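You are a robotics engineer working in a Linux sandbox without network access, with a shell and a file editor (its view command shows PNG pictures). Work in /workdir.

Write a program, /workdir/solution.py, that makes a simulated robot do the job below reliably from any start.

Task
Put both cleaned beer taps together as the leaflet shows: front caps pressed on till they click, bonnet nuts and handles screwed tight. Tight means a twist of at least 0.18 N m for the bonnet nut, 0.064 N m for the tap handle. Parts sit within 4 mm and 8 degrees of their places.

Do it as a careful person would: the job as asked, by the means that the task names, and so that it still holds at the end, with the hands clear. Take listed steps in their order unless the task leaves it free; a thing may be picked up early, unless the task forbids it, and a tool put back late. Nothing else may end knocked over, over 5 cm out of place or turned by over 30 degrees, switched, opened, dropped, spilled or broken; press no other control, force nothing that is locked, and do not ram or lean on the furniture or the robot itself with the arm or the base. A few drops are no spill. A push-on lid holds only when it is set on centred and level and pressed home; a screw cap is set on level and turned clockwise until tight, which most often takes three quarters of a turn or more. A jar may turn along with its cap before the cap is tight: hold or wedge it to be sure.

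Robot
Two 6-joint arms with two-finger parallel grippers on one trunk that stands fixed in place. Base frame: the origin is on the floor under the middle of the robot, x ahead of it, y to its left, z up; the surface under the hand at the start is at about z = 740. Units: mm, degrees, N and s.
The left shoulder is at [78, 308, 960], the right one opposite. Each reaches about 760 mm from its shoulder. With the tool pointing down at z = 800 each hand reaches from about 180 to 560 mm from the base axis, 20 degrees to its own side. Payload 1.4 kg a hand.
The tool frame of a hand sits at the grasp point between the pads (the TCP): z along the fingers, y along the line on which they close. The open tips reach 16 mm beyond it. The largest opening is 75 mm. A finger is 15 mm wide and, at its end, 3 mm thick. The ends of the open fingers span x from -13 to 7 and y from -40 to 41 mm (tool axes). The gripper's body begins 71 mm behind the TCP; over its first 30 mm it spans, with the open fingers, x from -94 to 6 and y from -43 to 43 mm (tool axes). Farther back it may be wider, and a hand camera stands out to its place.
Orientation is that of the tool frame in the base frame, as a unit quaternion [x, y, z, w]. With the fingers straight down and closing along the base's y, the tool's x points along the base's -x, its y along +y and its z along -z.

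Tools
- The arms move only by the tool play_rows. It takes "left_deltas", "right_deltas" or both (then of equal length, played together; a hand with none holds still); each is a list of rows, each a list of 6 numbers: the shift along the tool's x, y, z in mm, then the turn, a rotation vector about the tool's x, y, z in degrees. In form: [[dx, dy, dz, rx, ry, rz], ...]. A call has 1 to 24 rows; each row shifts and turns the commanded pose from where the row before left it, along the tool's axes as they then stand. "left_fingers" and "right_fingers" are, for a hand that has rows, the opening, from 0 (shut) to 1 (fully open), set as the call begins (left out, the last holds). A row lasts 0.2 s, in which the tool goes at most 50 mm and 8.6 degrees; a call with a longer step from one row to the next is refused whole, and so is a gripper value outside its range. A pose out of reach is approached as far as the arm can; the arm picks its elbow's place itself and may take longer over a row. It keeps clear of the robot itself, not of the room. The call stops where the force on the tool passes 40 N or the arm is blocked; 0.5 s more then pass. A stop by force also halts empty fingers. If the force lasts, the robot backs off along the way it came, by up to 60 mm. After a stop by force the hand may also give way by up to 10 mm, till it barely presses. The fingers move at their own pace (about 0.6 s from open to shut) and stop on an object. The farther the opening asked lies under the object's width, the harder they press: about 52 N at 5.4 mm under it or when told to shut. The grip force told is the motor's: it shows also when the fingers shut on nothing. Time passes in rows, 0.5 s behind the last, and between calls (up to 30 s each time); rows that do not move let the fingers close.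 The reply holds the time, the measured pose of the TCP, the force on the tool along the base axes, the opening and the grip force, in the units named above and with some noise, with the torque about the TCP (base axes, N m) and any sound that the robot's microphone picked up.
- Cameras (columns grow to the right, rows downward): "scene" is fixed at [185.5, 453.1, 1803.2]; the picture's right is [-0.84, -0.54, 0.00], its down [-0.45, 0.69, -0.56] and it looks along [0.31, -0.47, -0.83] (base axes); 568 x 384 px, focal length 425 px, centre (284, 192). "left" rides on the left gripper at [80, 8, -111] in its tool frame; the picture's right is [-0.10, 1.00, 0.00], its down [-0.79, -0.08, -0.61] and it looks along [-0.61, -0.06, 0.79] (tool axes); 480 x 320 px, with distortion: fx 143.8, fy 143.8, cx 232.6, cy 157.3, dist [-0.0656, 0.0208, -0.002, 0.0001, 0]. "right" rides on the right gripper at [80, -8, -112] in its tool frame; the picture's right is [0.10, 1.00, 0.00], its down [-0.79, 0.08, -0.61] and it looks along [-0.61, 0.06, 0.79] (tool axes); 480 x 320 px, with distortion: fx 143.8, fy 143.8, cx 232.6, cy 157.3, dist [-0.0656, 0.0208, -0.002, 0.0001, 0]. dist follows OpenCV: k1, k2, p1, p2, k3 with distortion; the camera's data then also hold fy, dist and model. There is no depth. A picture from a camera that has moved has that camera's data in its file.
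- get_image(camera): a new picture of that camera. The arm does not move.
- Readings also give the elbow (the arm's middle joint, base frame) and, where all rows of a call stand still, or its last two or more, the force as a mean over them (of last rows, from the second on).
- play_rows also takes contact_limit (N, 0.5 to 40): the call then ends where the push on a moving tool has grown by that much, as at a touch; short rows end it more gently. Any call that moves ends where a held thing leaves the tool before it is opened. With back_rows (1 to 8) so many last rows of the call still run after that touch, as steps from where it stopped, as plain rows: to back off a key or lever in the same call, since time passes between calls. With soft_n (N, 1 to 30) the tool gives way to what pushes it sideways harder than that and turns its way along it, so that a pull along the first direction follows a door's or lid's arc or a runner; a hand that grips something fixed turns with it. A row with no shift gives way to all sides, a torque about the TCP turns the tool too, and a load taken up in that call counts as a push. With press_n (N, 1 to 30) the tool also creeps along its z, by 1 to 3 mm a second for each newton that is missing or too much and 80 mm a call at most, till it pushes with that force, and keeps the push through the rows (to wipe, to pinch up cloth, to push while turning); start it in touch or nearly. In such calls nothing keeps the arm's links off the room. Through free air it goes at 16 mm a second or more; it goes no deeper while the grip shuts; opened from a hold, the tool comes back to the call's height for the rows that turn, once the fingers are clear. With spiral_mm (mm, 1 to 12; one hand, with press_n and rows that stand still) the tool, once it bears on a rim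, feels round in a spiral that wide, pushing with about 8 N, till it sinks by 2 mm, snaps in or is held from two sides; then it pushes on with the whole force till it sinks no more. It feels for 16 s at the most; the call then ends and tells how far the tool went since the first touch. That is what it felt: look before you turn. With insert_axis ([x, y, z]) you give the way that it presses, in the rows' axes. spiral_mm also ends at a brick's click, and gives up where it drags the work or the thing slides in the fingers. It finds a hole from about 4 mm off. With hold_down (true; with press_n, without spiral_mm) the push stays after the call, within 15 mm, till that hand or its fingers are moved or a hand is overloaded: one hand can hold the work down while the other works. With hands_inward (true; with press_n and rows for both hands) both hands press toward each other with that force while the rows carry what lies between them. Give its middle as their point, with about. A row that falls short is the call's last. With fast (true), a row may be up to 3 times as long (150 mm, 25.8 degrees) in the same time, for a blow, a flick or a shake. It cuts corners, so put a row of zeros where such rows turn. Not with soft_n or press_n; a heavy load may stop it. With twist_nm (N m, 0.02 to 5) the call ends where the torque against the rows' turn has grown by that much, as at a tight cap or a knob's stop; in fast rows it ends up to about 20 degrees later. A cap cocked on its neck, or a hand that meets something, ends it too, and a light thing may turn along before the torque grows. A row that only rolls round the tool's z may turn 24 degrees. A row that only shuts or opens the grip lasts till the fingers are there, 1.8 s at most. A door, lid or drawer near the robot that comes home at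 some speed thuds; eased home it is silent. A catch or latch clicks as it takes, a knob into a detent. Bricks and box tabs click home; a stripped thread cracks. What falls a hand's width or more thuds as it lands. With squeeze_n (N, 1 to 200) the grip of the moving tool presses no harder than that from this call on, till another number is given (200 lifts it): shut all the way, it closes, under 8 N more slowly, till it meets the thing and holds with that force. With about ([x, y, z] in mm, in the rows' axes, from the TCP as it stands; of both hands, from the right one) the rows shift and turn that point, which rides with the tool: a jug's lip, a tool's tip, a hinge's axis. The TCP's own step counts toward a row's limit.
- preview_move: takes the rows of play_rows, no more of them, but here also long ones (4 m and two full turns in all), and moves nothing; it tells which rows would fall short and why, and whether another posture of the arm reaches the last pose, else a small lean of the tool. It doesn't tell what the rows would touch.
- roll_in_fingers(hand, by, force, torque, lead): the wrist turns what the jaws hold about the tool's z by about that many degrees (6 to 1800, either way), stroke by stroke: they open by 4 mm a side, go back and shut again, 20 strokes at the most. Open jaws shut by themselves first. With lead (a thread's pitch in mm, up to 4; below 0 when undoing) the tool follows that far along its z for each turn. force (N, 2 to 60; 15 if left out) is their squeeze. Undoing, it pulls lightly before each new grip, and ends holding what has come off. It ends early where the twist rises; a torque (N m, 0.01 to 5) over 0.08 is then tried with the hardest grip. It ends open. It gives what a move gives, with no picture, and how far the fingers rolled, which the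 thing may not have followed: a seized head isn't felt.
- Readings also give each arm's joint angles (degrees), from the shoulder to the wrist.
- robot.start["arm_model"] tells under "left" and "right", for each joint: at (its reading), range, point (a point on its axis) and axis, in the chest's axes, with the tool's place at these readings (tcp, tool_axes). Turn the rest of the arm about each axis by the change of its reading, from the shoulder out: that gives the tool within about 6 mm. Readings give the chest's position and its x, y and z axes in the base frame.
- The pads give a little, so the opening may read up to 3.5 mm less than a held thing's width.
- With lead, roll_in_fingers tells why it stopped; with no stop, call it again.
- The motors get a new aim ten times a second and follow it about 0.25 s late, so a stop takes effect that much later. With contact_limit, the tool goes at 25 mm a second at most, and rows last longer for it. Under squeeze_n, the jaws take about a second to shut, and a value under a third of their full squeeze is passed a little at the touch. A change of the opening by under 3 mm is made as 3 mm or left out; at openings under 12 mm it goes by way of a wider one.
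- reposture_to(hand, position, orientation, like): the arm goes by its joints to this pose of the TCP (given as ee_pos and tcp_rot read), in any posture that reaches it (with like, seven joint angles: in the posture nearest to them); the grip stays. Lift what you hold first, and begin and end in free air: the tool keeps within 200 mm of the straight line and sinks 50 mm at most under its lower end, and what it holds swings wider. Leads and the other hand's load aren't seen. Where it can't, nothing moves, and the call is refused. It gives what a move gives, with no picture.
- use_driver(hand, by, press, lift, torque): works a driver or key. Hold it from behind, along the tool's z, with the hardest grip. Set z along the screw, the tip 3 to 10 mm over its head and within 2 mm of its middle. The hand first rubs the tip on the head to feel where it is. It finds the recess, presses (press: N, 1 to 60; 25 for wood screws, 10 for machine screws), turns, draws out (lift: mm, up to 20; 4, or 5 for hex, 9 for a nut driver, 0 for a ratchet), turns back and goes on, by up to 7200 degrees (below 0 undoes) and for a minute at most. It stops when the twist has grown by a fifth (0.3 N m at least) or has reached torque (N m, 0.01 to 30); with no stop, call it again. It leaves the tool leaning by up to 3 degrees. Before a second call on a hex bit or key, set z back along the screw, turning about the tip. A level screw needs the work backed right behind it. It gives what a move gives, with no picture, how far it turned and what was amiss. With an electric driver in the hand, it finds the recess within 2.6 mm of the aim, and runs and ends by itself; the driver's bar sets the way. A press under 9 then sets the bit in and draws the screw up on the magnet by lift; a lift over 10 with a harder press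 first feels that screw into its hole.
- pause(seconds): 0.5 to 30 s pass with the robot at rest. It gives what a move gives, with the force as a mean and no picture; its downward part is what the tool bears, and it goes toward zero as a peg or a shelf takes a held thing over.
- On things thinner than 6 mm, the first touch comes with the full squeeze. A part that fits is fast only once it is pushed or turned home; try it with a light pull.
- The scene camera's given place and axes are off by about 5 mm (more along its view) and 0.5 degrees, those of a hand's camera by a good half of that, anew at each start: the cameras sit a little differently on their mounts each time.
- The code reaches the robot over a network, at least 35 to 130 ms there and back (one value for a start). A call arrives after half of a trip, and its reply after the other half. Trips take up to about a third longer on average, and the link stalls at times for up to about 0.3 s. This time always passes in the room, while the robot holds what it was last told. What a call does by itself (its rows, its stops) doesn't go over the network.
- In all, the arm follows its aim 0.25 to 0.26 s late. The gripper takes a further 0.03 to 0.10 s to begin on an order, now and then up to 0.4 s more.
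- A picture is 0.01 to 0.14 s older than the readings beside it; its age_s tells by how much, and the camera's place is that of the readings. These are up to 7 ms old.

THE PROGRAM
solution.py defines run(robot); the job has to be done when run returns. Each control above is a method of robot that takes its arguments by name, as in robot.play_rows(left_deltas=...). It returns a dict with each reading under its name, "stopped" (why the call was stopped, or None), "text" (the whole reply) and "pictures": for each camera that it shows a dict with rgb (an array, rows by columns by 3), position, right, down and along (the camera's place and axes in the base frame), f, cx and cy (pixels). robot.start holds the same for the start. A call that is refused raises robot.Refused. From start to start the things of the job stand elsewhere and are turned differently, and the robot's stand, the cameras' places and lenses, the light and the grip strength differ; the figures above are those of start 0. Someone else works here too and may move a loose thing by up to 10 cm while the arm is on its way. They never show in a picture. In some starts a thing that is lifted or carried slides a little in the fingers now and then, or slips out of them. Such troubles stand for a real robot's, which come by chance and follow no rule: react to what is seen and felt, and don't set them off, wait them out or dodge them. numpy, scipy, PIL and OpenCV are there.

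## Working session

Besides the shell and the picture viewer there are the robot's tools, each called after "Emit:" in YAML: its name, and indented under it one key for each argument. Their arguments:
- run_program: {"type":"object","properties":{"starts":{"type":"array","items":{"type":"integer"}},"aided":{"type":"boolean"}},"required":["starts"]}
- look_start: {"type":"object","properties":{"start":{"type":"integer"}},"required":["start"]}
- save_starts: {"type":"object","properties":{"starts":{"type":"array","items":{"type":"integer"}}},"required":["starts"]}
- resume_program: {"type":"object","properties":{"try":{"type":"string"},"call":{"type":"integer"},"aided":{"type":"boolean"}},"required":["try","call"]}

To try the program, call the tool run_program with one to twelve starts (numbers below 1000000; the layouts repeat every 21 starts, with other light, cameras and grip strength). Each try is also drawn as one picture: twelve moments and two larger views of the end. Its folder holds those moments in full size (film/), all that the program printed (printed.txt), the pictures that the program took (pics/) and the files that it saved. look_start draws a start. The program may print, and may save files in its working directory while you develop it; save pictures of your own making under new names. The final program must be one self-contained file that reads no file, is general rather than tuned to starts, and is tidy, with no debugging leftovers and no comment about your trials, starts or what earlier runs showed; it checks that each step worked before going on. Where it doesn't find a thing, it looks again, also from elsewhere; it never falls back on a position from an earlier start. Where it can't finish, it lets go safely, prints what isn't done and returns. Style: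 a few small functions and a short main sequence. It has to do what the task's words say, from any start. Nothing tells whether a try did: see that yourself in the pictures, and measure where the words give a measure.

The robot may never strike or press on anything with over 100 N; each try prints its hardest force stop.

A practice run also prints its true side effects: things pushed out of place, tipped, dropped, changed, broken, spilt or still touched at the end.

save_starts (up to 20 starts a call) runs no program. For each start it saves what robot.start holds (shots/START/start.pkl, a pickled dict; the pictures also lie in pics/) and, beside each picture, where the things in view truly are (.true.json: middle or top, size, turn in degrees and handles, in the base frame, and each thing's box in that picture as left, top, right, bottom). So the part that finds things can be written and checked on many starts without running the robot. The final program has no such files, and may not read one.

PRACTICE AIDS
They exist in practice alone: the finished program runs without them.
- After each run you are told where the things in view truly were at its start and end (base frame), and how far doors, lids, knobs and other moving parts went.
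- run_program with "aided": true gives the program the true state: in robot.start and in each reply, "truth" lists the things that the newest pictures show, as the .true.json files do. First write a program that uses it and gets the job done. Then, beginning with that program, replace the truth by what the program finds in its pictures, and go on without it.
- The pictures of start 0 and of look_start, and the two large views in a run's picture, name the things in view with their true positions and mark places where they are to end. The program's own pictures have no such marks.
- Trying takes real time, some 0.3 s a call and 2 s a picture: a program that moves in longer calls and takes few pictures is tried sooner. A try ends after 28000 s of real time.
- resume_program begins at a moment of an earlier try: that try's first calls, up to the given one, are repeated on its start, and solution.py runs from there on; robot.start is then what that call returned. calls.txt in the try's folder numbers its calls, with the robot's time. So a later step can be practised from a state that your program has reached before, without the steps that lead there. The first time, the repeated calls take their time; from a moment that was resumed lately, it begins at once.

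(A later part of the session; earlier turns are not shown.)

```bash
cd /workdir; ls src old; wc -l src/*.py; cat mk.sh; diff -r old/src12 src | head -200
```

```text
old:
src10
src11
src12
src5
src6
src7
src8
src9

src:
aid.py
aid5.py
arm.py
arm0.py
base.py
bench.py
e1.py
e10.py
e11.py
e12.py
e13.py
e14.py
e15.py
e16.py
e17.py
e2.py
e3.py
e4.py
e5.py
e6.py
e7.py
e8.py
e9.py
find.py
job.py
job0.py
m0.py
models.py
move.py
plan.py
rec.py
st.py
vision.py
   129 src/aid.py
    37 src/aid5.py
   150 src/arm.py
   142 src/arm0.py
    98 src/base.py
   155 src/bench.py
    28 src/e1.py
    30 src/e10.py
    19 src/e11.py
    31 src/e12.py
    41 src/e13.py
    30 src/e14.py
    14 src/e15.py
     1 src/e16.py
    17 src/e17.py
    37 src/e2.py
    47 src/e3.py
    46 src/e4.py
    32 src/e5.py
    34 src/e6.py
    28 src/e7.py
    39 src/e8.py
    35 src/e9.py
   214 src/find.py
   349 src/job.py
   103 src/job0.py
    11 src/m0.py
   118 src/models.py
   159 src/move.py
   192 src/plan.py
    19 src/rec.py
     2 src/st.py
   210 src/vision.py
  2597 total
#!/bin/sh
cd /workdir/src; for f in base vision models arm move find bench plan job "$@"; do cat $f.py; done > ../solution.py; cd ..; python3 -c "import ast;ast.parse(open('solution.py').read())" && wc -l solution.py
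diff -r old/src12/aid.py src/aid.py
90a91,92
>     wrap(G, 'plan_drawing', lambda r, b, p: say('  draw', r[0].name, ang(r[1][0]), tr(p)))
>     wrap(G, 'draw_out', lambda r, b, p: say('  drawn', tr(p)))
diff -r old/src12/job.py src/job.py
23a24,40
> def draw_out(bench, part):
>     """Lays the shut fingers on a part that the jaws cannot get at, and draws it into the open."""
>     arm, (start, over, on, end) = plan_drawing(bench, part)
>     arm.withdraw()
>     arm.fingers(0)
>     bench.travel(arm, start)
>     bench.look(arm)
>     arm.note_exit(unit((start - over)[:3, 3]), 0)
>     arm.line(nudged(over, step_to(over, start) * .2), 10)
>     bench.look(arm)
>     arm.settle(over, 2, lean=2)
>     for pose in (on, end):
>         arm.line(shifted(pose, -Z * 6), 4)
>     arm.line(start, 10)
>     arm.exit, bench.stale = None, True
> 
> 
29c46,48
<         raise Trouble(f"no way to take the {kind.name}")
---
>         if part.place[2] < 40 and not part.in_holder:
>             draw_out(bench, part)
>         raise Trouble(f"the jaws could not get at the {kind.name}")
diff -r old/src12/plan.py src/plan.py
8c8,9
< ASKEW = np.array([spin(Z * angle) @ spin(X * tilt) for angle in range(0, 360, 5) for tilt in range(-21, 22, 7)])
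---
> RAKES = np.array([tool((0, 0, 0), yaw, pitch) @ spin(Z * roll)
>                   for yaw in range(-100, 101, 10) for pitch in range(30, 66, 5) for roll in range(0, 360, 30)])
25c26
<          **{ring: [Hold(SPINS, 3, ring.width), Hold(ENDS, 0, 12, 13, 10), Hold(ASKEW, 3, ring.width, 6, MAKESHIFT, 6)] for ring in RINGS}}
---
>          **{ring: [Hold(SPINS, 3, ring.width), Hold(ENDS, 0, 12, 13, 10)] for ring in RINGS}}
161a163,176
> 
> 
> def plan_drawing(bench, part):
>     """The arm and the tool poses (start, over the part, on it, end) with which shut fingers best draw it into the open."""
>     back, tips = -unit(RAKES[:, :3, 2] * (1, 1, 0)), RAKES[:, :3, :3] @ finger_tips(0)[:, :3].T
>     top = vec(*part.place[:2], apply(part.pose, part.kind.corners)[:, 2].max())
>     touch = shifted(RAKES, top - back * 7 - np.c_[tips[:, :2].mean(2), tips[:, 2].min(1)])
>     ways = np.stack([shifted(touch, back * out + Z * up) for out, up in ((90, 35), (0, 6), (0, 0), (90, 0))], 1)
>     hemmed = -STATION.gaps(top + back * 90 + Z * 80, 100).clip(0, 100) / 3
>     costs = {arm: awkward(bench, arm, ways, 0, part).mean(1) + hemmed for arm in bench.arms.values()}
>     arm = min(costs, key=lambda arm: costs[arm].min())
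>     if costs[arm].min() == np.inf:
>         raise Trouble(f"no way to get at the {part.kind.name}")
>     return arm, ways[costs[arm].argmin()]
```

```bash
cd /workdir/src; cat base.py vision.py models.py
```

```text
import collections
import contextlib
import copy
import functools
import itertools

import cv2
import numpy as np
from scipy.linalg import block_diag
from scipy.ndimage import gaussian_filter1d
from scipy.spatial import ConvexHull
from scipy.spatial.distance import cdist
from scipy.spatial.transform import Rotation

# ---------------------------------------------------------------- geometry

X, Y, Z = np.eye(3)
RANDOM = np.random.default_rng(0)


def vec(*v):
    return np.array(v, float)


def norm(v):
    return np.sqrt(np.einsum("...i,...i", v, v))


def unit(v):
    return v / np.maximum(norm(v), 1e-12)[..., None]


def turn(rotvec):
    """Rotation matrix of a rotation vector in degrees."""
    return cv2.Rodrigues(np.radians(np.asarray(rotvec, float)))[0]


def turn_of(R):
    return Rotation.from_matrix(R).as_rotvec(degrees=True)


def frame(p=(0, 0, 0), R=np.eye(3)):
    T = np.eye(4)
    T[:3, :3], T[:3, 3] = R, p
    return T


def spin(rotvec):
    return frame(R=turn(rotvec))


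inv = np.linalg.inv


def apply(T, points):
    return np.asarray(points, float) @ T[:3, :3].T + T[:3, 3]


def local(T, points):
    """The points in the frame T."""
    return (points - T[:3, 3]) @ T[:3, :3]


def shifted(T, by):
    T = T.copy()
    T[..., :3, 3] += by
    return T


def nudged(T, step, pivot=None):
    """T turned by step[3:] about the pivot (else its own origin) and shifted by step[:3], along the outer axes."""
    pivot = T[:3, 3] if pivot is None else pivot
    R = turn(step[3:])
    return frame(pivot + R @ (T[:3, 3] - pivot) + step[:3], R @ T[:3, :3])


def step_to(A, B):
    """The step for which nudged(A, step) is B."""
    return np.r_[B[:3, 3] - A[:3, 3], turn_of(B[:3, :3] @ A[:3, :3].T)]


def pace(poses, speed):
    """Places on a way through the poses (1.5 is midway between the second and third), at most speed apart, eased."""
    steps = [step_to(A, B) for A, B in zip(poses, poses[1:])]
    ends = np.cumsum([0] + [max(norm(s[:3]), norm(s[3:]) * 5.5, .01) for s in steps])
    eased = np.sin(np.linspace(-np.pi / 2, np.pi / 2, int(ends[-1] / speed * 1.5) + 3)[1:]) / 2 + .5
    return np.interp(eased * ends[-1], ends, range(len(ends)))


def between(keys, places):
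    return np.transpose([np.interp(places, range(len(keys)), column) for column in np.transpose(keys)])


def tool(p, yaw=0, pitch=0):
    """Tool pose whose z leans by pitch from straight down toward the heading yaw."""
    return frame(p, turn(Z * yaw) @ turn(-Y * pitch) @ np.diag([-1., 1, -1]))


# ---------------------------------------------------------------- shapes, and matching them to pictures

ANY, NOT_GREEN, BRIGHT, DARK = vec(0, 0, 0), vec(1.5, -3, 1.5), vec(.4, .2, .4), vec(-.3, -.4, -.3)


def edge(a, b, n1=X, n2=-X, cue=ANY, trust=1.):
    """Marks along the edge from a to b between faces with the normals n1 and n2; without those, a bare line."""
    a, b = np.array(a, float), np.array(b, float)
    n = int(norm(b - a) / 1.2) + 1
    return np.c_[a + (b - a) * (np.arange(n)[:, None] + .5) / n, np.tile(np.r_[(b - a) / n, n1, n2, cue, trust], (n, 1))]


class Solid:
    """Convex solid. cue: colour weights that are higher inside its outline than outside; trust: weight of its edges."""

    def __init__(self, corners, cue=ANY, trust=1.):
        self.corners, self.cue, self.trust = np.array(corners, float), cue, trust
        hull = ConvexHull(self.corners)
        self.planes = np.unique(hull.equations.round(5), axis=0)
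        marks = []
        for i, j in zip(*np.nonzero(hull.neighbors > np.arange(len(hull.neighbors))[:, None])):
            a, b = hull.points[np.delete(hull.simplices[i], j)]
            n1, n2 = hull.equations[[i, hull.neighbors[i, j]], :3]
            if n1 @ n2 < .9999:
                marks.append(edge(a, b, n1, n2, cue, trust))
        self.marks = np.vstack(marks)


def box(x, y, z, *look):
    return Solid(list(itertools.product(x, y, z)), *look)


def rod(a, b, radii, *look, sides=20):
    """Cylinder or cone from a to b."""
    a, b = np.array(a, float), np.array(b, float)
    u, v = np.linalg.svd([b - a])[2][1:]
    ring = np.array([u * np.cos(t) + v * np.sin(t) for t in np.arange(sides) * 2 * np.pi / sides])
    radii = np.broadcast_to(radii, 2)
    return Solid(np.vstack([a + radii[0] * ring, b + radii[1] * ring]), *look)


class Shape:
    """Rigid set of solids and bare lines."""

    def __init__(self, solids, lines=()):
        self.solids = solids
        self.marks = np.vstack([np.zeros((0, 16))] + [s.marks for s in solids if s.trust] + list(lines))
        self.balls = np.reshape([np.r_[s.corners.mean(0), norm(s.corners - s.corners.mean(0)).max()] for s in solids], (-1, 4))

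    def hides(self, eye, points, margin):
        """Which points lie behind a solid grown by margin."""
        hidden = np.zeros(len(points), bool)
        rays, centres = unit(points - eye), self.balls[:, :3] - eye
        near = (centres ** 2).sum(1) - np.maximum(rays @ centres.T, 0) ** 2 < (self.balls[:, 3] + 2 * abs(margin)) ** 2
        for i in np.flatnonzero(near.any(0)):
            planes, chosen = self.solids[i].planes, near[:, i]
            a = (planes[:, :3] @ eye + planes[:, 3] - margin)[:, None]
            b = planes[:, :3] @ points[chosen].T + planes[:, 3:] - margin
            t = a / (a - b + 1e-9)
            enter = np.where(a > 0, np.where(b < 0, t, 2), 0).max(0)
            hidden[chosen] |= enter < np.where((a < 0) & (b > 0), t, 1).min(0)
        return hidden

    def gaps(self, points, most):
        """Distance of each point from the solids, told up to most."""
        gaps = np.full(len(points), float(most))
        near = cdist(self.balls[:, :3], points) < self.balls[:, 3:] + most
        for i in np.flatnonzero(near.any(1)):
            planes, chosen = self.solids[i].planes, near[i]
            gaps[chosen] = np.minimum(gaps[chosen], (planes[:, :3] @ points[chosen].T + planes[:, 3:]).max(0))
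        return gaps


class Picture:
    """A picture with its camera's pose; screens lists the (shape, pose, margin) that block parts of the view."""

    def __init__(self, shot):
        self.rgb = shot["rgb"].astype(np.float32)
        self.pose = frame(shot["position"], Rotation.from_matrix(np.transpose([shot["right"], shot["down"], shot["along"]])).as_matrix())
        self.f, self.centre = shot["f"], vec(shot["cx"], shot["cy"])
        self.dist = np.array(shot.get("dist", np.zeros(5)), float)
        self.screens = []

    @property
    def eye(self):
        return self.pose[:3, 3]

    def pixels(self, points):
        """Where the points show; far outside for those that the lens cannot see."""
        c = (points - self.eye) @ self.pose[:3, :3]
        depth = np.maximum(c[..., 2], np.hypot(c[..., 0], c[..., 1]) / 2.6)
        x, y = c[..., 0] / depth, c[..., 1] / depth
        k1, k2, p1, p2, k3 = self.dist
        r2 = x * x + y * y
        g = 1 + r2 * (k1 + r2 * (k2 + r2 * k3))
        return self.centre + self.f * np.stack([x * g + 2 * p1 * x * y + p2 * (r2 + 2 * x * x),
                                                y * g + p1 * (r2 + 2 * y * y) + 2 * p2 * x * y], -1)

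    def inside(self, uv, border=3):
        return ((uv > border) & (uv < vec(*self.rgb.shape[1::-1]) - 1 - border)).all(-1)

    def screened(self, points):
        hidden = np.zeros(len(points), bool)
        for shape, pose, margin in self.screens:
            hidden |= shape.hides(local(pose, self.eye), local(pose, points), margin)
        return hidden

    def toward(self, point, radius):
        """The picture with only those screens that matter near this point."""
        view = copy.copy(self)
        view.screens = [(shape, pose, margin) for shape, pose, margin in self.screens
                        if shape.hides(local(pose, self.eye), local(pose, [point]), radius)[0]]
        return view

    def colours(self, uv):
        flat = uv.reshape(len(uv), -1, 2).astype(np.float32)
        return cv2.remap(self.rgb, flat, None, cv2.INTER_CUBIC, borderMode=cv2.BORDER_REPLICATE).reshape(uv.shape[:-1] + (3,))

    def outline(self, shape, pose, most):
        """Visible edge points of a shape: places, pixels, outward normals in the picture, cues and trusts."""
        eye, m = local(pose, self.eye), shape.marks
        sight = unit(eye - m[:, :3])
        facing = np.c_[(sight * m[:, 6:9]).sum(1), (sight * m[:, 9:12]).sum(1)]
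        rim = facing[:, 0] * facing[:, 1] < 0
        keep = rim | ((facing.min(1) > 0) & ((m[:, 6:9] * m[:, 9:12]).sum(1) < .8))
        m, rim = m[keep], rim[keep]
        points = apply(pose, m[:, :3])
        uv = self.pixels(points)
        along = self.pixels(apply(pose, m[:, :3] + m[:, 3:6] * .1)) - uv
        length = norm(along) * 10 * self.inside(uv)
        spacing = max(1.5, length.sum() / most)
        i = np.flatnonzero(np.diff(np.cumsum(length) // spacing, prepend=0))
        i = i[~(shape.hides(eye, m[i, :3], -.1) | self.screened(points[i]))]
        normals = unit(along[i])[:, ::-1] * (1, -1)
        outward = self.pixels(apply(pose, m[i, :3] + .1 * (m[i, 6:9] + m[i, 9:12]))) - uv[i]
        normals *= np.where((outward * normals).sum(1) < 0, -1, 1)[:, None]
        return points[i], uv[i], normals, m[i, 12:15] * rim[i, None], m[i, 15] * np.where(rim[i], 1, .6) * spacing / 1.5

    def edges_across(self, uv, normals, cues, reach):
        """Offsets and strengths of the clearest edges on each normal."""
        s = np.arange(-reach - 2, reach + 2.01, .5)
        sideways = normals[:, None, None, ::-1] * (1, -1) * vec(-1, 0, 1)[:, None]
        strip = self.colours(uv[:, None, None] + s[:, None, None] * normals[:, None, None] + sideways)
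        profile = strip.mean(2)
        slope = gaussian_filter1d(profile, 1.1, axis=1, order=1) * 2
        size = np.where(cues.any(1)[:, None], -(slope * cues[:, None]).sum(2), norm(slope) / 1.7)
        askew = (norm(strip[:, :, 2] - strip[:, :, 0]) / 2 / (norm(slope) + 3)) ** 2
        contrast = np.maximum(size - 1.5, 0) / (profile.mean(2) + 40)
        a, b, c = size[:, :-2], size[:, 1:-1], size[:, 2:]
        strength = (contrast / (contrast + .05) * np.exp(-askew / .3))[:, 1:-1] * ((b > a) & (b >= c))
        offset = s[1:-1] + .25 * (a - c) / np.minimum(a - 2 * b + c, -1e-6)
        best = np.argsort(-strength, 1)[:, :2 + int(reach / 4)]
        return np.take_along_axis(offset, best, 1), np.take_along_axis(strength, best, 1)


def align(A, offsets, strengths, trust, seeds, widths):
    """Climbs from each seed x to where the shifts A x meet edges; gives the best x, its score and the edges' weights."""
    x = seeds
    squares = (A[:, :, None] * A[:, None]).reshape(len(A), -1)
    for width in widths:
        miss = offsets - (x @ A.T)[..., None]
        pull = strengths * np.exp(-.5 * np.minimum((miss / width) ** 2, 50))
        total = pull.sum(2) + .15
        weight = (1 - .15 / total) * trust
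        score = np.log(total / .15) @ trust - (x ** 2).sum(1) / 2
        H = (weight @ squares).reshape(len(x), x.shape[1], -1) / width ** 2 + np.eye(x.shape[1])
        g = ((pull * miss).sum(2) / total * trust) @ A / width ** 2 - x
        x = x + np.linalg.solve(H, g[..., None])[..., 0]
    best = score.argmax()
    return x[best], score[best], weight[best]


class Match:
    """Pose of a shape from its edges in pictures. The columns of freedom are the steps by which it may be off."""

    def __init__(self, pictures, shape, pose, freedom, pivot=None, most=700, limits=(24, 5, 1.5)):
        self.pose, self.step, self.support, self.seen, self.score = pose, np.zeros(6), 0, 0, 0
        self.information = np.zeros((6, 6))
        pivot = pose[:3, 3] if pivot is None else pivot
        x = np.zeros(freedom.shape[1])
        for limit in limits:
            views = [(p,) + p.outline(shape, self.pose, most / len(pictures) * (.6 if limit > 5 else 1)) for p in pictures]
            views = [v for v in views if len(v[1])]
            if not views:
                return
            J = np.vstack([self.shifts(p, points, uv, normals, pivot + self.step[:3]) for p, points, uv, normals, *_ in views])
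            A = J @ freedom
            spread = np.percentile(norm(A), 80)
            reach = np.clip(np.ceil(3 * spread), 1.5, limit)
            offsets, strengths = map(np.vstack, zip(*[p.edges_across(uv, normals, cues, reach) for p, _, uv, normals, cues, _ in views]))
            trust = np.concatenate([v[-1] for v in views])
            self.seen = trust.sum()
            trust = trust * min(.5, 100 / trust.sum())
            seeds = x + RANDOM.normal(size=(1 + int(8 * reach) * (limit > 5), len(x))) * 1.2
            seeds[0] = x
            widths = np.r_[np.geomspace(max(reach / 4, .6), .6, 8), .5, .5]
            x, self.score, weight = align(A, offsets + (A @ x)[:, None], strengths, trust, seeds, widths)
            self.step = freedom @ x
            self.pose = nudged(pose, self.step, pivot)
        self.information = J.T @ (J * weight[:, None]) / .5 ** 2
        self.support = weight.sum() / trust.sum()
        self.views, self.weight = views, weight / trust

    @staticmethod
    def shifts(picture, points, uv, normals, pivot):
        """How far each edge point moves along its normal for a unit step of the shape."""
        slope = ((picture.pixels(points + .05 * np.eye(3)[:, None]) - uv) * normals).sum(2).T / .05
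        return np.c_[slope, np.radians(np.cross(points - pivot, slope))]


# ---------------------------------------------------------------- the station, the parts and the gripper
# The station's frame has its origin on the table, midway between the taps' necks; x points away from the robot.

LEFT, RIGHT = 1, -1
TAP_Y, BORE_Z, NECK_TOP, SPIGOT_X = 58, 100.5, 126.5, -29
BAR_TOP, SLOT_X, SLOT_Y = 128, 55.1, 112
TRAY_Y, TRAY_TOP = 300, 10
UNSEEN = (ANY, 0)


def span(middle, half):
    return middle - half, middle + half


def station_side(side):
    y, tray = side * TAP_Y, side * TRAY_Y
    return [
        box((-175, 54.7), span(tray, 100), (1, TRAY_TOP), NOT_GREEN),
        box(span(-60, 11.9), span(tray + 60, 11.9), (9, 30.3), ANY, .7),
        box(span(12, 9.8), span(tray - 40, 14.8), (9, 28.3), ANY, .7),
        box((-144, -106.5), span(tray + 60, 3.5), (9, 21.5), ANY, .5),
        rod((12, tray + 60, 9), (12, tray + 60, 22), 3.5, *UNSEEN, sides=8),
        box(span(-123, 12), span(tray, 9), (9, 17), *UNSEEN),
        rod((55, side * 100, 5), (55, side * 100, 76), 9, ANY, .3),
        box(span(SLOT_X, 3.5), span(side * SLOT_Y, 7.7), (BAR_TOP - 1, BAR_TOP + .2)),
        rod((35.3, y, BORE_Z), (41, y, BORE_Z), 17.1, ANY, .5),
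        rod((-21.3, y, BORE_Z), (36, y, BORE_Z), 13.9),
        rod((SPIGOT_X + 1, y, BORE_Z), (-20, y, BORE_Z), 9.7, ANY, .5),
        rod((SPIGOT_X, y, BORE_Z), (-27, y, BORE_Z), 8.2),
        rod((0, y, BORE_Z), (0, y, NECK_TOP), 12),
        rod((0, y, NECK_TOP - 1), (0, y, NECK_TOP + .2), 9, ANY, .5),
        rod((21.3, y, 90), (4.8, y, 46), 6, ANY, .5),
        box((15, 37), (y + side * 14, y + side * 32), (82, 105), *UNSEEN)]


STATION = Shape([box((-8.6, 91.1), span(0, 140), (1.5, 5.5), ANY, .7), box((40.2, 70), span(0, 134.7), (74.8, BAR_TOP))]
                + station_side(LEFT) + station_side(RIGHT))


def turned(profile, *look):
    """Convex body of revolution about z, from pairs of a height and a radius."""
    rings = [rod(Z * a, Z * b, (r, s)).corners for (a, r), (b, s) in zip(profile, profile[1:])]
    return Solid(np.unique(np.vstack(rings).round(6), axis=0), *look)


def hole(at, radius):
    return rod(Z * at * .9, Z * (at + np.sign(at) * .2), radius, DARK)


class Kind:
    """A kind of part; it goes on along its -z. It lies at one of the tilts; a round one looks alike all round its z."""

    def __init__(self, name, solids, width, tilts, round=True):
        self.name, self.shape, self.width, self.tilts, self.round = name, Shape(solids), width, tilts, round
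        self.like, self.corners = (self,), np.vstack([s.corners for s in solids])
        self.half = self.corners[:, 2].max().round()
        heights = np.linspace(-self.half + width / 4, self.half - width / 4, 5)
        self.balls = np.array([(0, 0, z, min(width * .6, 25)) for z in heights])


BRASS, RED, BLUE, DISC = vec(.9, .1, -1), vec(1, -.5, -.5), vec(-.9, -.3, 1.2), Z * 10.7
PISTON = Kind("piston", [box(span(0, 5.5), span(0, 5.5), (-26, 15), BRASS), rod(Z * 14, Z * 34, 3.5, ANY, .6),
                         rod(Z * -25.9, Z * -34, (5.3, 1.5), ANY, .5), box(span(0, 5.7), span(0, 2.5), (-7.5, .5), DARK)], 11, [90], False)
CAP = Kind("front cap", [turned([(10, 11), (8, 13.2), (-10, 13.2)]), hole(-10, 10.3)], 26.5, [0, 90, 180])
LEVER = Kind("ball lever", [rod(Z * -6, Z * 34, 3.9), rod(Z * -34, Z * -16, 2.5, ANY, .5),
                            turned([(-11 - 8 * np.cos(a), 8 * np.sin(a)) for a in np.linspace(.35, 2.65, 7)])], 8, [93])
BALL = Shape(LEVER.shape.solids[2:])
WASHER = Kind("ball washer", [rod(Z * -6, Z * 6, 8), hole(6, 4.4), hole(-6, 4.4)], 16, [0, 90])
NUT = Kind("bonnet nut", [turned([(-11, 16.2), (8.5, 16.2), (11, 14)]), hole(11, 4.6), hole(-11, 12.3)], 32.5, [0, 90, 180])
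COLLAR = Kind("brass collar", [rod(Z * -6, Z * 6, 10), hole(6, 4.6), hole(-6, 4.6)], 20, [0, 90])
HANDLE = Kind("tap handle", [turned([(-47, 8), (28, 12.8), (38, 12.5), (44, 9.5), (47, 5)]), hole(-47, 4.3)], 20, [86.5])
BEER, WATER = (Kind(name, [rod(DISC - X * 3, DISC + X * 3, 24.8, hue, sides=32), box(span(0, 2.8), span(0, 7), (-35.5, -12), hue)],
                    49.6, [90], False) for name, hue in (("beer badge", RED), ("water badge", BLUE)))
RINGS = WASHER.like = COLLAR.like = WASHER, COLLAR
CUPS = NUT.like = CAP.like = NUT, CAP
BADGES = BEER.like = WATER.like = BEER, WATER
KEYED = PISTON, LEVER, *BADGES
STOCK = (PISTON, LEVER, HANDLE, *RINGS, *CUPS) * 2 + BADGES
AHEAD = spin(-Y * 90)
HOLDERS = [(kind, shifted(pose, Y * side * TRAY_Y)) for side, badge in zip((LEFT, RIGHT), BADGES) for kind, pose in (
    (PISTON, frame((-130, 60, 27)) @ AHEAD), (LEVER, frame((-60, 60, 48))), (HANDLE, frame((12, 60, 57))), (badge, frame((12, -40, 47))))]

PAD = vec(1, 0, 9)
FINGER = [(7, 16, 1.5), (-3.5, 16, 1.5), (7, -14, 6.3), (-29, -14, 3), (7, -54, 22.5), (-60, -54, 20)]


@functools.lru_cache(None)
def gripper(opening):
    """What the gripper hides from its own camera."""
    solids = [box((-96, 10), span(0, 46), (-92, -68), *UNSEEN), rod((-44, 0, -220), (-44, 0, -90), 31, *UNSEEN, sides=10),
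              box((-96, 10), span(0, opening / 2 + 27), (-74, -52), *UNSEEN)]
    for side, piece in itertools.product((LEFT, RIGHT), (FINGER[:4], FINGER[2:])):
        solids.append(Solid([(x, side * (opening / 2 + y), z) for x, z, thick in piece for y in (0, thick)], *UNSEEN))
    return Shape(solids)


def gripper_edges(side):
    """The edges that the open gripper shows to its own camera; the right one mirrors the left."""
    both = [[(7.6, 36.4, 8.7), (7.6, 39.3, -43.3)], [(-8.9, 36.9, 8.7), (-40.9, 38.4, -29.3)],
            [(7.6, 38.7, 14.7), (7.6, 43.8, -13.7), (7.6, 60, -53), (7.6, 60.7, -61.3)]]
    lines = both + [np.multiply(line, (1, -1, 1)) for line in both] + [
        [(-38.5, 27.4, -86), (-38.5, 27.4, -108)], [(-35, -26.6, -86), (-35, -26.6, -108)],
        [(3, -56, -66.8), (-29, -56, -66.8)], [(7.1, -2, -74.7), (7.1, -22, -74.7)], [(7.1, 5, -64.6), (7.1, 26, -64.6)]]
    return Shape([], [edge(*np.multiply(ends, (1, side, 1))) for line in lines for ends in zip(line, line[1:])])


@functools.lru_cache(None)
def hand_balls(side, opening):
    """Balls (x, y, z, radius) that cover the hand: fingers, slide, motor, and the camera on its rod."""
    finger = [(x, 1, 15, 1) for x in (6, 1.5, -2.5)] + [(x, 1.5, 8, 2) for x in (5, -1, -8)] + [(x, 2, 0, 3) for x in (4, -5, -14)]
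    finger += [(x, 3, -10, 4) for x in (3, -10, -22)] + [(x, 4.5, -22, 6) for x in (2, -15, -31)]
    finger += [(x, 7, -37, 9) for x in (-1, -22, -42)] + [(x, 11, -57, 12) for x in range(-2, -90, -20)]
    balls = [(x, way * (opening / 2 + y), z, r) for x, y, z, r in finger for way in (1, -1)]
    balls += [(x, y, -80, 12) for x in range(-4, -90, -20) for y in (-33, -11, 11, 33) if x in (-4, -84) or abs(y) > 20]
    balls += [(-44, 0, z, 30) for z in range(-100, -190, -20)] + [(-44, 0, -220, 42)]
    return np.array(balls + [(x, side * 5, -120, 9) for x in range(-5, 70, 16)] + [(86, side * 8, -120, 17)], float)
```

```bash
cd /workdir/src; cat arm.py move.py
```

```text
# ---------------------------------------------------------------- the arms

JOINTS = [0, 1, 3, 4, 5, 6]
FRONT = np.array([(0, 0, 16, 200), (86, 0, -120, 180), (-44, 0, -166, 195)])  # tips, camera, wrist, and the least x for each


class Trouble(Exception):
    """A step did not go as planned."""


def wrapped(angle):
    return (angle + 180) % 360 - 180


class Chain:
    """Kinematics of one arm as its motors see it, in the robot's base frame."""

    def __init__(self, start, name):
        model = start["arm_model"][name]
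        chest = frame(start["chest position"], np.transpose(start["chest axes"]))
        self.at = np.array(model["at"])[JOINTS]
        self.limits = np.array(model["range"])[JOINTS].T
        self.points = apply(chest, model["point"])[JOINTS]
        self.axes = unit(np.array(model["axis"])[JOINTS] @ chest[:3, :3].T)
        self.tcp = chest @ frame(model["tcp"], Rotation.from_matrix(np.transpose(model["tool_axes"])).as_matrix())

    def links(self, q):
        """Tool pose, and the joints' points and axes."""
        T, points, axes = np.eye(4), [], []
        for point, axis, angle in zip(self.points, self.axes, q - self.at):
            points.append(apply(T, point))
            axes.append(T[:3, :3] @ axis)
            R = turn(axis * angle)
            T = T @ frame(point - R @ point, R)
        return T @ self.tcp, np.array(points), np.array(axes)

    def pose(self, q):
        return self.links(q)[0]

    def jacobian(self, q, at=(0, 0, 0)):
        T, points, axes = self.links(q)
        return np.vstack([np.radians(np.cross(axes, apply(T, at) - points)).T, axes.T])

    def load(self, q):
        """Torque of the arm's own weight on each joint, N m."""
        T, p, axes = self.links(q)
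        centres = np.array([p[0], (p[1] + p[2]) / 2, (p[2] + p[3]) / 2, (p[3] + p[4]) / 2, p[5], apply(T, (-42, 0, -100))])
        weights = np.triu(np.ones((6, 6))) * vec(0, 1.47, .98, .47, .4, .7) * 9.81e-3
        levers = weights @ centres - weights.sum(1)[:, None] * p
        return levers[:, 0] * axes[:, 1] - levers[:, 1] * axes[:, 0]

    def solve(self, T):
        """Joint angles for one or many tool poses, and the degrees left to the nearest limit."""
        p, axes = self.points, self.axes
        wrist = p[5] + axes[5] * (axes[5] @ (p[4] - p[5]))

        def in_plane(T):
            """The wrist's place and axes in the arm's upright plane, as complex numbers."""
            M = T @ inv(self.tcp)
            w, roll = M[..., :3, :3] @ wrist + M[..., :3, 3] - p[0], M[..., :3, :3] @ axes[5]
            out = unit(w * (1, 1, 0))
            flat = lambda v: (v * out).sum(-1) + 1j * v[..., 2]
            pitch = flat(roll) / abs(flat(roll))
            swing = np.einsum("...i,...ij->...j", out * pitch.imag[..., None] - Z * pitch.real[..., None], M[..., :3, :3])
            return (flat, flat(w), pitch, np.arctan2(out[..., 1], out[..., 0]) * np.sign(axes[0, 2]),
                    -np.arcsin((roll * np.cross(Z, out)).sum(-1).clip(-1, 1)),
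                    -np.arctan2(np.cross(axes[4], swing) @ axes[5], swing @ axes[4]))

        flat, w0, pitch0, *angles0 = in_plane(self.tcp)
        _, w, pitch, *angles = in_plane(T)
        upper, fore = flat(p[2] - p[1]), flat(p[3] - p[2])
        reach = w - (w0 - flat(p[3] - p[0])) * pitch / pitch0 - flat(p[1] - p[0])
        bend = np.arccos(np.clip((abs(reach) ** 2 - abs(upper) ** 2 - abs(fore) ** 2) / (2 * abs(upper * fore)), -1, 1))
        elbow = bend + np.angle(fore / upper)
        shoulder = -np.angle(reach / (upper + fore * np.exp(-1j * elbow)))
        base, swing, roll = (a - a0 for a, a0 in zip(angles, angles0))
        q = wrapped(self.at + np.degrees(np.stack([base, shoulder, elbow, -np.angle(pitch / pitch0) - shoulder - elbow, swing, roll], -1)))
        return q, np.minimum(np.minimum(q - self.limits[0], self.limits[1] - q).min(-1), (np.degrees(bend) - 12) / 2)


class Calibration:
    """Kalman filter for where the tool and its camera truly are in the station's frame."""

    BASE, ZERO, BEND, MOUNT, WANDER = (slice(i, i + 6) for i in range(0, 30, 6))
    SPREAD = np.r_[15, 15, 5, .7, .7, 1.5, 1.5, 1.5, 1.5, 2.5, 2, 2, 0, .15, .25, .6, .4, .3,
                   2.5, 2, 3, .35, .35, .35, .8, .8, .8, .2, .2, .2]

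    def __init__(self, chain, station, mount):
        self.chain, self.base, self.nominal_mount = chain, inv(station), mount
        self.x, self.P = np.zeros(30), np.diag(self.SPREAD ** 2)
        self.last, self.limits = chain.at, chain.limits.copy()
        self.limits[0, 2] = 8 + chain.solve(shifted(chain.tcp, X * 999))[0][2]  # the elbow stays a little bent

    def tool(self, q, x=None):
        x = self.x if x is None else x
        T = self.chain.pose(q + x[self.ZERO] + x[self.BEND] * self.chain.load(q))
        return nudged(self.base @ nudged(T, x[self.BASE], self.chain.points[0]), x[self.WANDER])

    def mount(self, x=None):
        return nudged(self.nominal_mount, (self.x if x is None else x)[self.MOUNT])

    def rough(self, T):
        """Joint angles for many poses at once, and their margins to the joints' ends and to the robot's own front."""
        shoulder = self.chain.points[0]
        T = inv(nudged(np.eye(4), self.x[self.BASE], shoulder)) @ inv(self.base) @ T
        q, margin = self.chain.solve(T)
        x, y, z = np.moveaxis(T[..., :3, :3] @ FRONT[:, :3].T + T[..., :3, 3:], -2, 0)
        room = np.maximum(x - FRONT[:, 3], np.minimum(y * np.sign(shoulder[1]) - 280, z - 900)).min(-1)
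        return q - self.x[self.ZERO], np.minimum(margin - 3, room / 2)

    def solve(self, T, within=2):
        """Joint angles that bring the tool this near to the pose, in mm and degrees."""
        q = self.rough(T)[0]
        for _ in range(3):
            aim = self.chain.pose(q)
            q = np.clip(q + self.chain.solve(aim @ inv(self.tool(q)) @ T)[0] - self.chain.solve(aim)[0], *self.limits)
        if abs(step_to(self.tool(q), T)).max() > within:
            raise Trouble("a pose is out of reach")
        return q

    def travel(self, q):
        """What the model leaves unexplained is forgotten as the arm moves on."""
        keep = np.ones(30)
        keep[self.WANDER] = .9 * np.exp(-norm(q - self.last) / 30)
        self.x, self.last = self.x * keep, q
        self.P = self.P * np.outer(keep, keep) + np.diag(self.SPREAD ** 2 * (1 - keep ** 2))

    def sight(self, picture, shape, camera, x, P):
        """The match of the shape in the picture, and the filter's state after it."""
        picture.pose = camera(x)
        H = np.array([step_to(picture.pose, camera(x + .01 * e)) * 100 for e in np.eye(30)]).T
        S = H @ P @ H.T
        match = Match([picture], shape, np.eye(4), np.linalg.cholesky(S) * 1.3, picture.eye)
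        gain, after = P @ H.T @ inv(S), inv(inv(S) + match.information)
        return match, x + gain @ step_to(picture.pose, inv(match.pose) @ picture.pose), P - gain @ (S - after) @ gain.T

    def learn(self, picture, shape, camera, searches=0):
        """Learns from a shape in whose frame the camera stands at camera(x); searches more widely if it fits badly."""
        best = self.sight(picture, shape, camera, self.x, self.P)
        doubt, good = np.r_[self.SPREAD[self.BASE] * .7, np.zeros(24)], max(.54, best[0].support + .07)
        for _ in range(searches):
            if best[0].support < .54 and best[0].seen > 200:
                other = self.sight(picture, shape, camera, RANDOM.normal(self.x, doubt), self.P + np.diag(doubt ** 2))
                best = other if other[0].support > good else best
        self.support = best[0].support
        if self.support > .4:
            _, self.x, self.P = best
        return self.support > .4


class Arm:
    """Moves one arm to true poses in the station's frame, in spite of the friction in its soft joints."""

    SAG = vec(0, .15, .35, -.15, 0, 0)
    KNEE = vec(.13, .1, .16, .2, .08, .14)
    GAIN = vec(.92, .95, .98, .86, .73, .89)
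    SCATTER = vec(.07, .13, .17, .12, .07, .07)
    STIFFNESS = np.radians(vec(80, 80, 80, 10, 10, 10))

    def __init__(self, robot, side, station):
        self.robot, self.side, self.name = robot, side, "left" if side == LEFT else "right"
        self.chain = Chain(robot.start, self.name)
        self.read(robot.start)
        self.command, self.calls, self.held, self.exit, self.snapped = None, 0, None, None, False
        self.home, self.aside = tool((-230, side * 400, 220), 0, 30), tool((-280, side * 510, 250), side * 30, 25)
        picture = Picture(robot.start["pictures"][self.name])
        self.model = Calibration(self.chain, station, inv(self.chain.pose(self.q)) @ picture.pose)
        self.model.learn(picture, gripper_edges(side), self.model.mount)

    def read(self, reply):
        told = frame(reply[self.name + "_ee_pos"], Rotation.from_quat(reply[self.name + "_tcp_rot"]).as_matrix())
        q = np.array(reply[self.name + "_joint angles"])[JOINTS]
        J = self.chain.jacobian(q)
        self.q = q + np.linalg.solve(J.T @ J + np.eye(6), J.T @ step_to(self.chain.pose(q), told))
        self.reply, self.width = reply, reply[self.name + "_gripper_width"]

    @property
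    def pose(self):
        return self.model.tool(self.q)

    def balls(self, poses, opening, load=None):
        """For each tool pose, balls that cover the hand, its load, and the motor that swings round at the wrist."""
        balls, roll = hand_balls(self.side, round(opening)), np.radians(self.model.rough(poses)[0][:, 5])
        if load:
            balls = np.vstack([balls, np.c_[apply(load.in_hand, load.kind.balls[:, :3]), load.kind.balls[:, 3]]])
        motor = vec(-44, 0, -166, 35) - 65 * np.c_[np.cos(roll), self.side * np.sin(roll)] @ np.eye(2, 4)
        return np.hstack([np.tile(balls, (len(poses), 1, 1)), motor[:, None]])

    def picture(self, screens):
        """A new picture, placed by the station's edges in it; the calibration learns from it."""
        picture, model = Picture(self.robot.get_image(camera=self.name)["pictures"][self.name]), self.model
        model.travel(self.q)
        picture.screens = screens + [(gripper(round(self.width)), self.pose, 2)]
        picture.placed = model.learn(picture, STATION, lambda x: model.tool(self.q, x) @ model.mount(x), searches=4)
        picture.pose = self.pose @ model.mount()
        picture.screens = [(gripper(round(self.width)), self.pose, 1)]
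        return picture

    def friction(self, q):
        """How far each joint's aim has to lead before the joint moves."""
        _, points, axes = self.chain.links(q)
        out = (points[2:4] - points[1]) @ np.cross(axes[1], Z)
        return vec(.42, np.clip(.51 + .00176 * out.sum(), .6, 1.8), .98, .98, .75, .78)

    def call(self, control, **arguments):
        try:
            self.read(getattr(self.robot, control)(**arguments))
        except self.robot.Refused as refusal:
            raise Trouble(refusal)
        snap, pop = map(self.reply["text"].rfind, ("snap", "pop"))
        self.snapped = self.snapped if snap == pop else snap > pop
        return self.reply["stopped"]

    def reposture(self, q):
        """Goes by the joints; after this the commanded pose is known exactly."""
        T = self.chain.pose(np.clip(q - self.SAG, *self.chain.limits))
        self.call("reposture_to", hand=self.name, position=T[:3, 3].tolist(), like=np.insert(q, 2, 0).tolist(),
                  orientation=Rotation.from_matrix(T[:3, :3]).as_quat().tolist())
        self.command, self.calls = T, 0

    def rest(self):
        """Takes all strain off the joints."""
        self.reposture(self.q)

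    def rows(self, rows, **options):
        stopped = self.call("play_rows", **{self.name + "_deltas": rows}, **options)
        self.calls += 1
        if stopped or "out of reach" in self.reply["text"]:
            self.command = self.chain.pose(self.q)
            self.rest()
            raise Trouble(stopped or "the arm fell short")

    def play(self, aims):
        rows = []
        for q in aims:
            step = step_to(self.command, self.chain.pose(np.clip(q - self.SAG, *self.chain.limits)))
            n = int(max(norm(step[:3]) / 48, norm(step[3:]) / 8.4)) + 1
            for _ in range(n):
                rows.append((step.reshape(2, 3) / n @ self.command[:3, :3]).ravel().tolist())
                self.command = nudged(self.command, step / n)
        for i in range(0, len(rows), 24):
            self.rows(rows[i:i + 24])

    def fingers(self, opening, squeeze=200):
        self.rows([[0] * 6], squeeze_n=squeeze, **{self.name + "_fingers": min(opening / 75, 1)})

    def run(self, path, relax=True):
        """One set of joint angles for each row; every joint's aim leads by its friction."""
        if relax and self.calls > 12:
            self.rest()
        lead, aims = np.zeros(6), []
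        for a, b in zip([self.q, *path], path):
            lead = np.clip(lead + (b - a) / .15, -1, 1)
            aims.append(b + lead * self.friction(b))
        self.play(aims + [aims[-1]] + [path[-1]] * relax)

    def follow(self, poses, relax=True, within=2):
        self.run([self.model.solve(T, within) for T in poses], relax)

    def line(self, goal, speed, within=2):
        start = self.pose
        self.follow([nudged(start, step_to(start, goal) * t) for t in pace([start, goal], speed)], within=within)

    def note_exit(self, direction, distance):
        """Notes how the hand is to leave the tight place it is in or goes into."""
        self.exit = direction, direction @ self.pose[:3, 3] + distance

    def withdraw(self):
        if self.exit:
            (direction, level), self.exit = self.exit, None
            self.line(shifted(self.pose, direction * max(level - direction @ self.pose[:3, 3], 0)), 12, within=99)

    def bearing(self, q, force, at):
        """How far each joint's aim has to lead for the tool's point `at` to press with this force."""
        return np.degrees(force @ self.chain.jacobian(q, at)[:3]) / 1000 / self.STIFFNESS

    def pulse(self, dq, extra=0):
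        """A small step of some joints while the others stick."""
        beyond = self.KNEE * np.log(np.expm1(np.clip(abs(dq) / self.GAIN / self.KNEE, .01, 200)))
        aim = self.q + np.sign(dq) * (self.friction(self.q) + beyond + extra)
        self.play([aim, aim, self.q + dq * .8])

    def best_step(self, error, tolerance, at):
        """Joint step with the least expected error; joints that would only add scatter stay still."""
        J = np.array([step_to(self.pose @ frame(at), self.model.tool(self.q + .1 * e) @ frame(at)) * 10 for e in np.eye(6)]).T
        A, b = J / tolerance[:, None], error / tolerance
        gain = (A ** 2).sum(0)
        best = (b @ b, np.zeros(6))
        for used in map(np.array, list(itertools.product((False, True), repeat=6))[1:]):
            dq, B = np.zeros(6), A[:, used]
            dq[used] = np.linalg.solve(B.T @ B + np.diag(.04 * gain[used]), B.T @ b)
            cost = ((b - A @ dq) ** 2).sum() + gain[used] @ (self.SCATTER ** 2 + .04 * dq ** 2)[used]
            best = min(best, (cost, dq), key=lambda c: c[0])
        return best[1]

    def settle(self, goal, tolerance, at=PAD, lean=1.2):
        """Pulses until the tool's point `at` is within the tolerance along each axis."""
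        tolerance, extra = np.r_[np.broadcast_to(tolerance, 3), [lean] * 3], np.zeros((2, 6))
        for _ in range(8):
            error = step_to(self.pose @ frame(at), goal @ frame(at))
            dq = self.best_step(error, tolerance, at) * (abs(error) > tolerance).any()
            if not dq.any():
                return
            before, way = self.q, (dq > 0).astype(int)
            self.pulse(dq, extra[way, range(6)])
            extra[way, range(6)] += np.clip(.6 * (dq - self.q + before) * np.sign(dq), -.3, .3)
            extra = extra.clip(-.9, .9)
```

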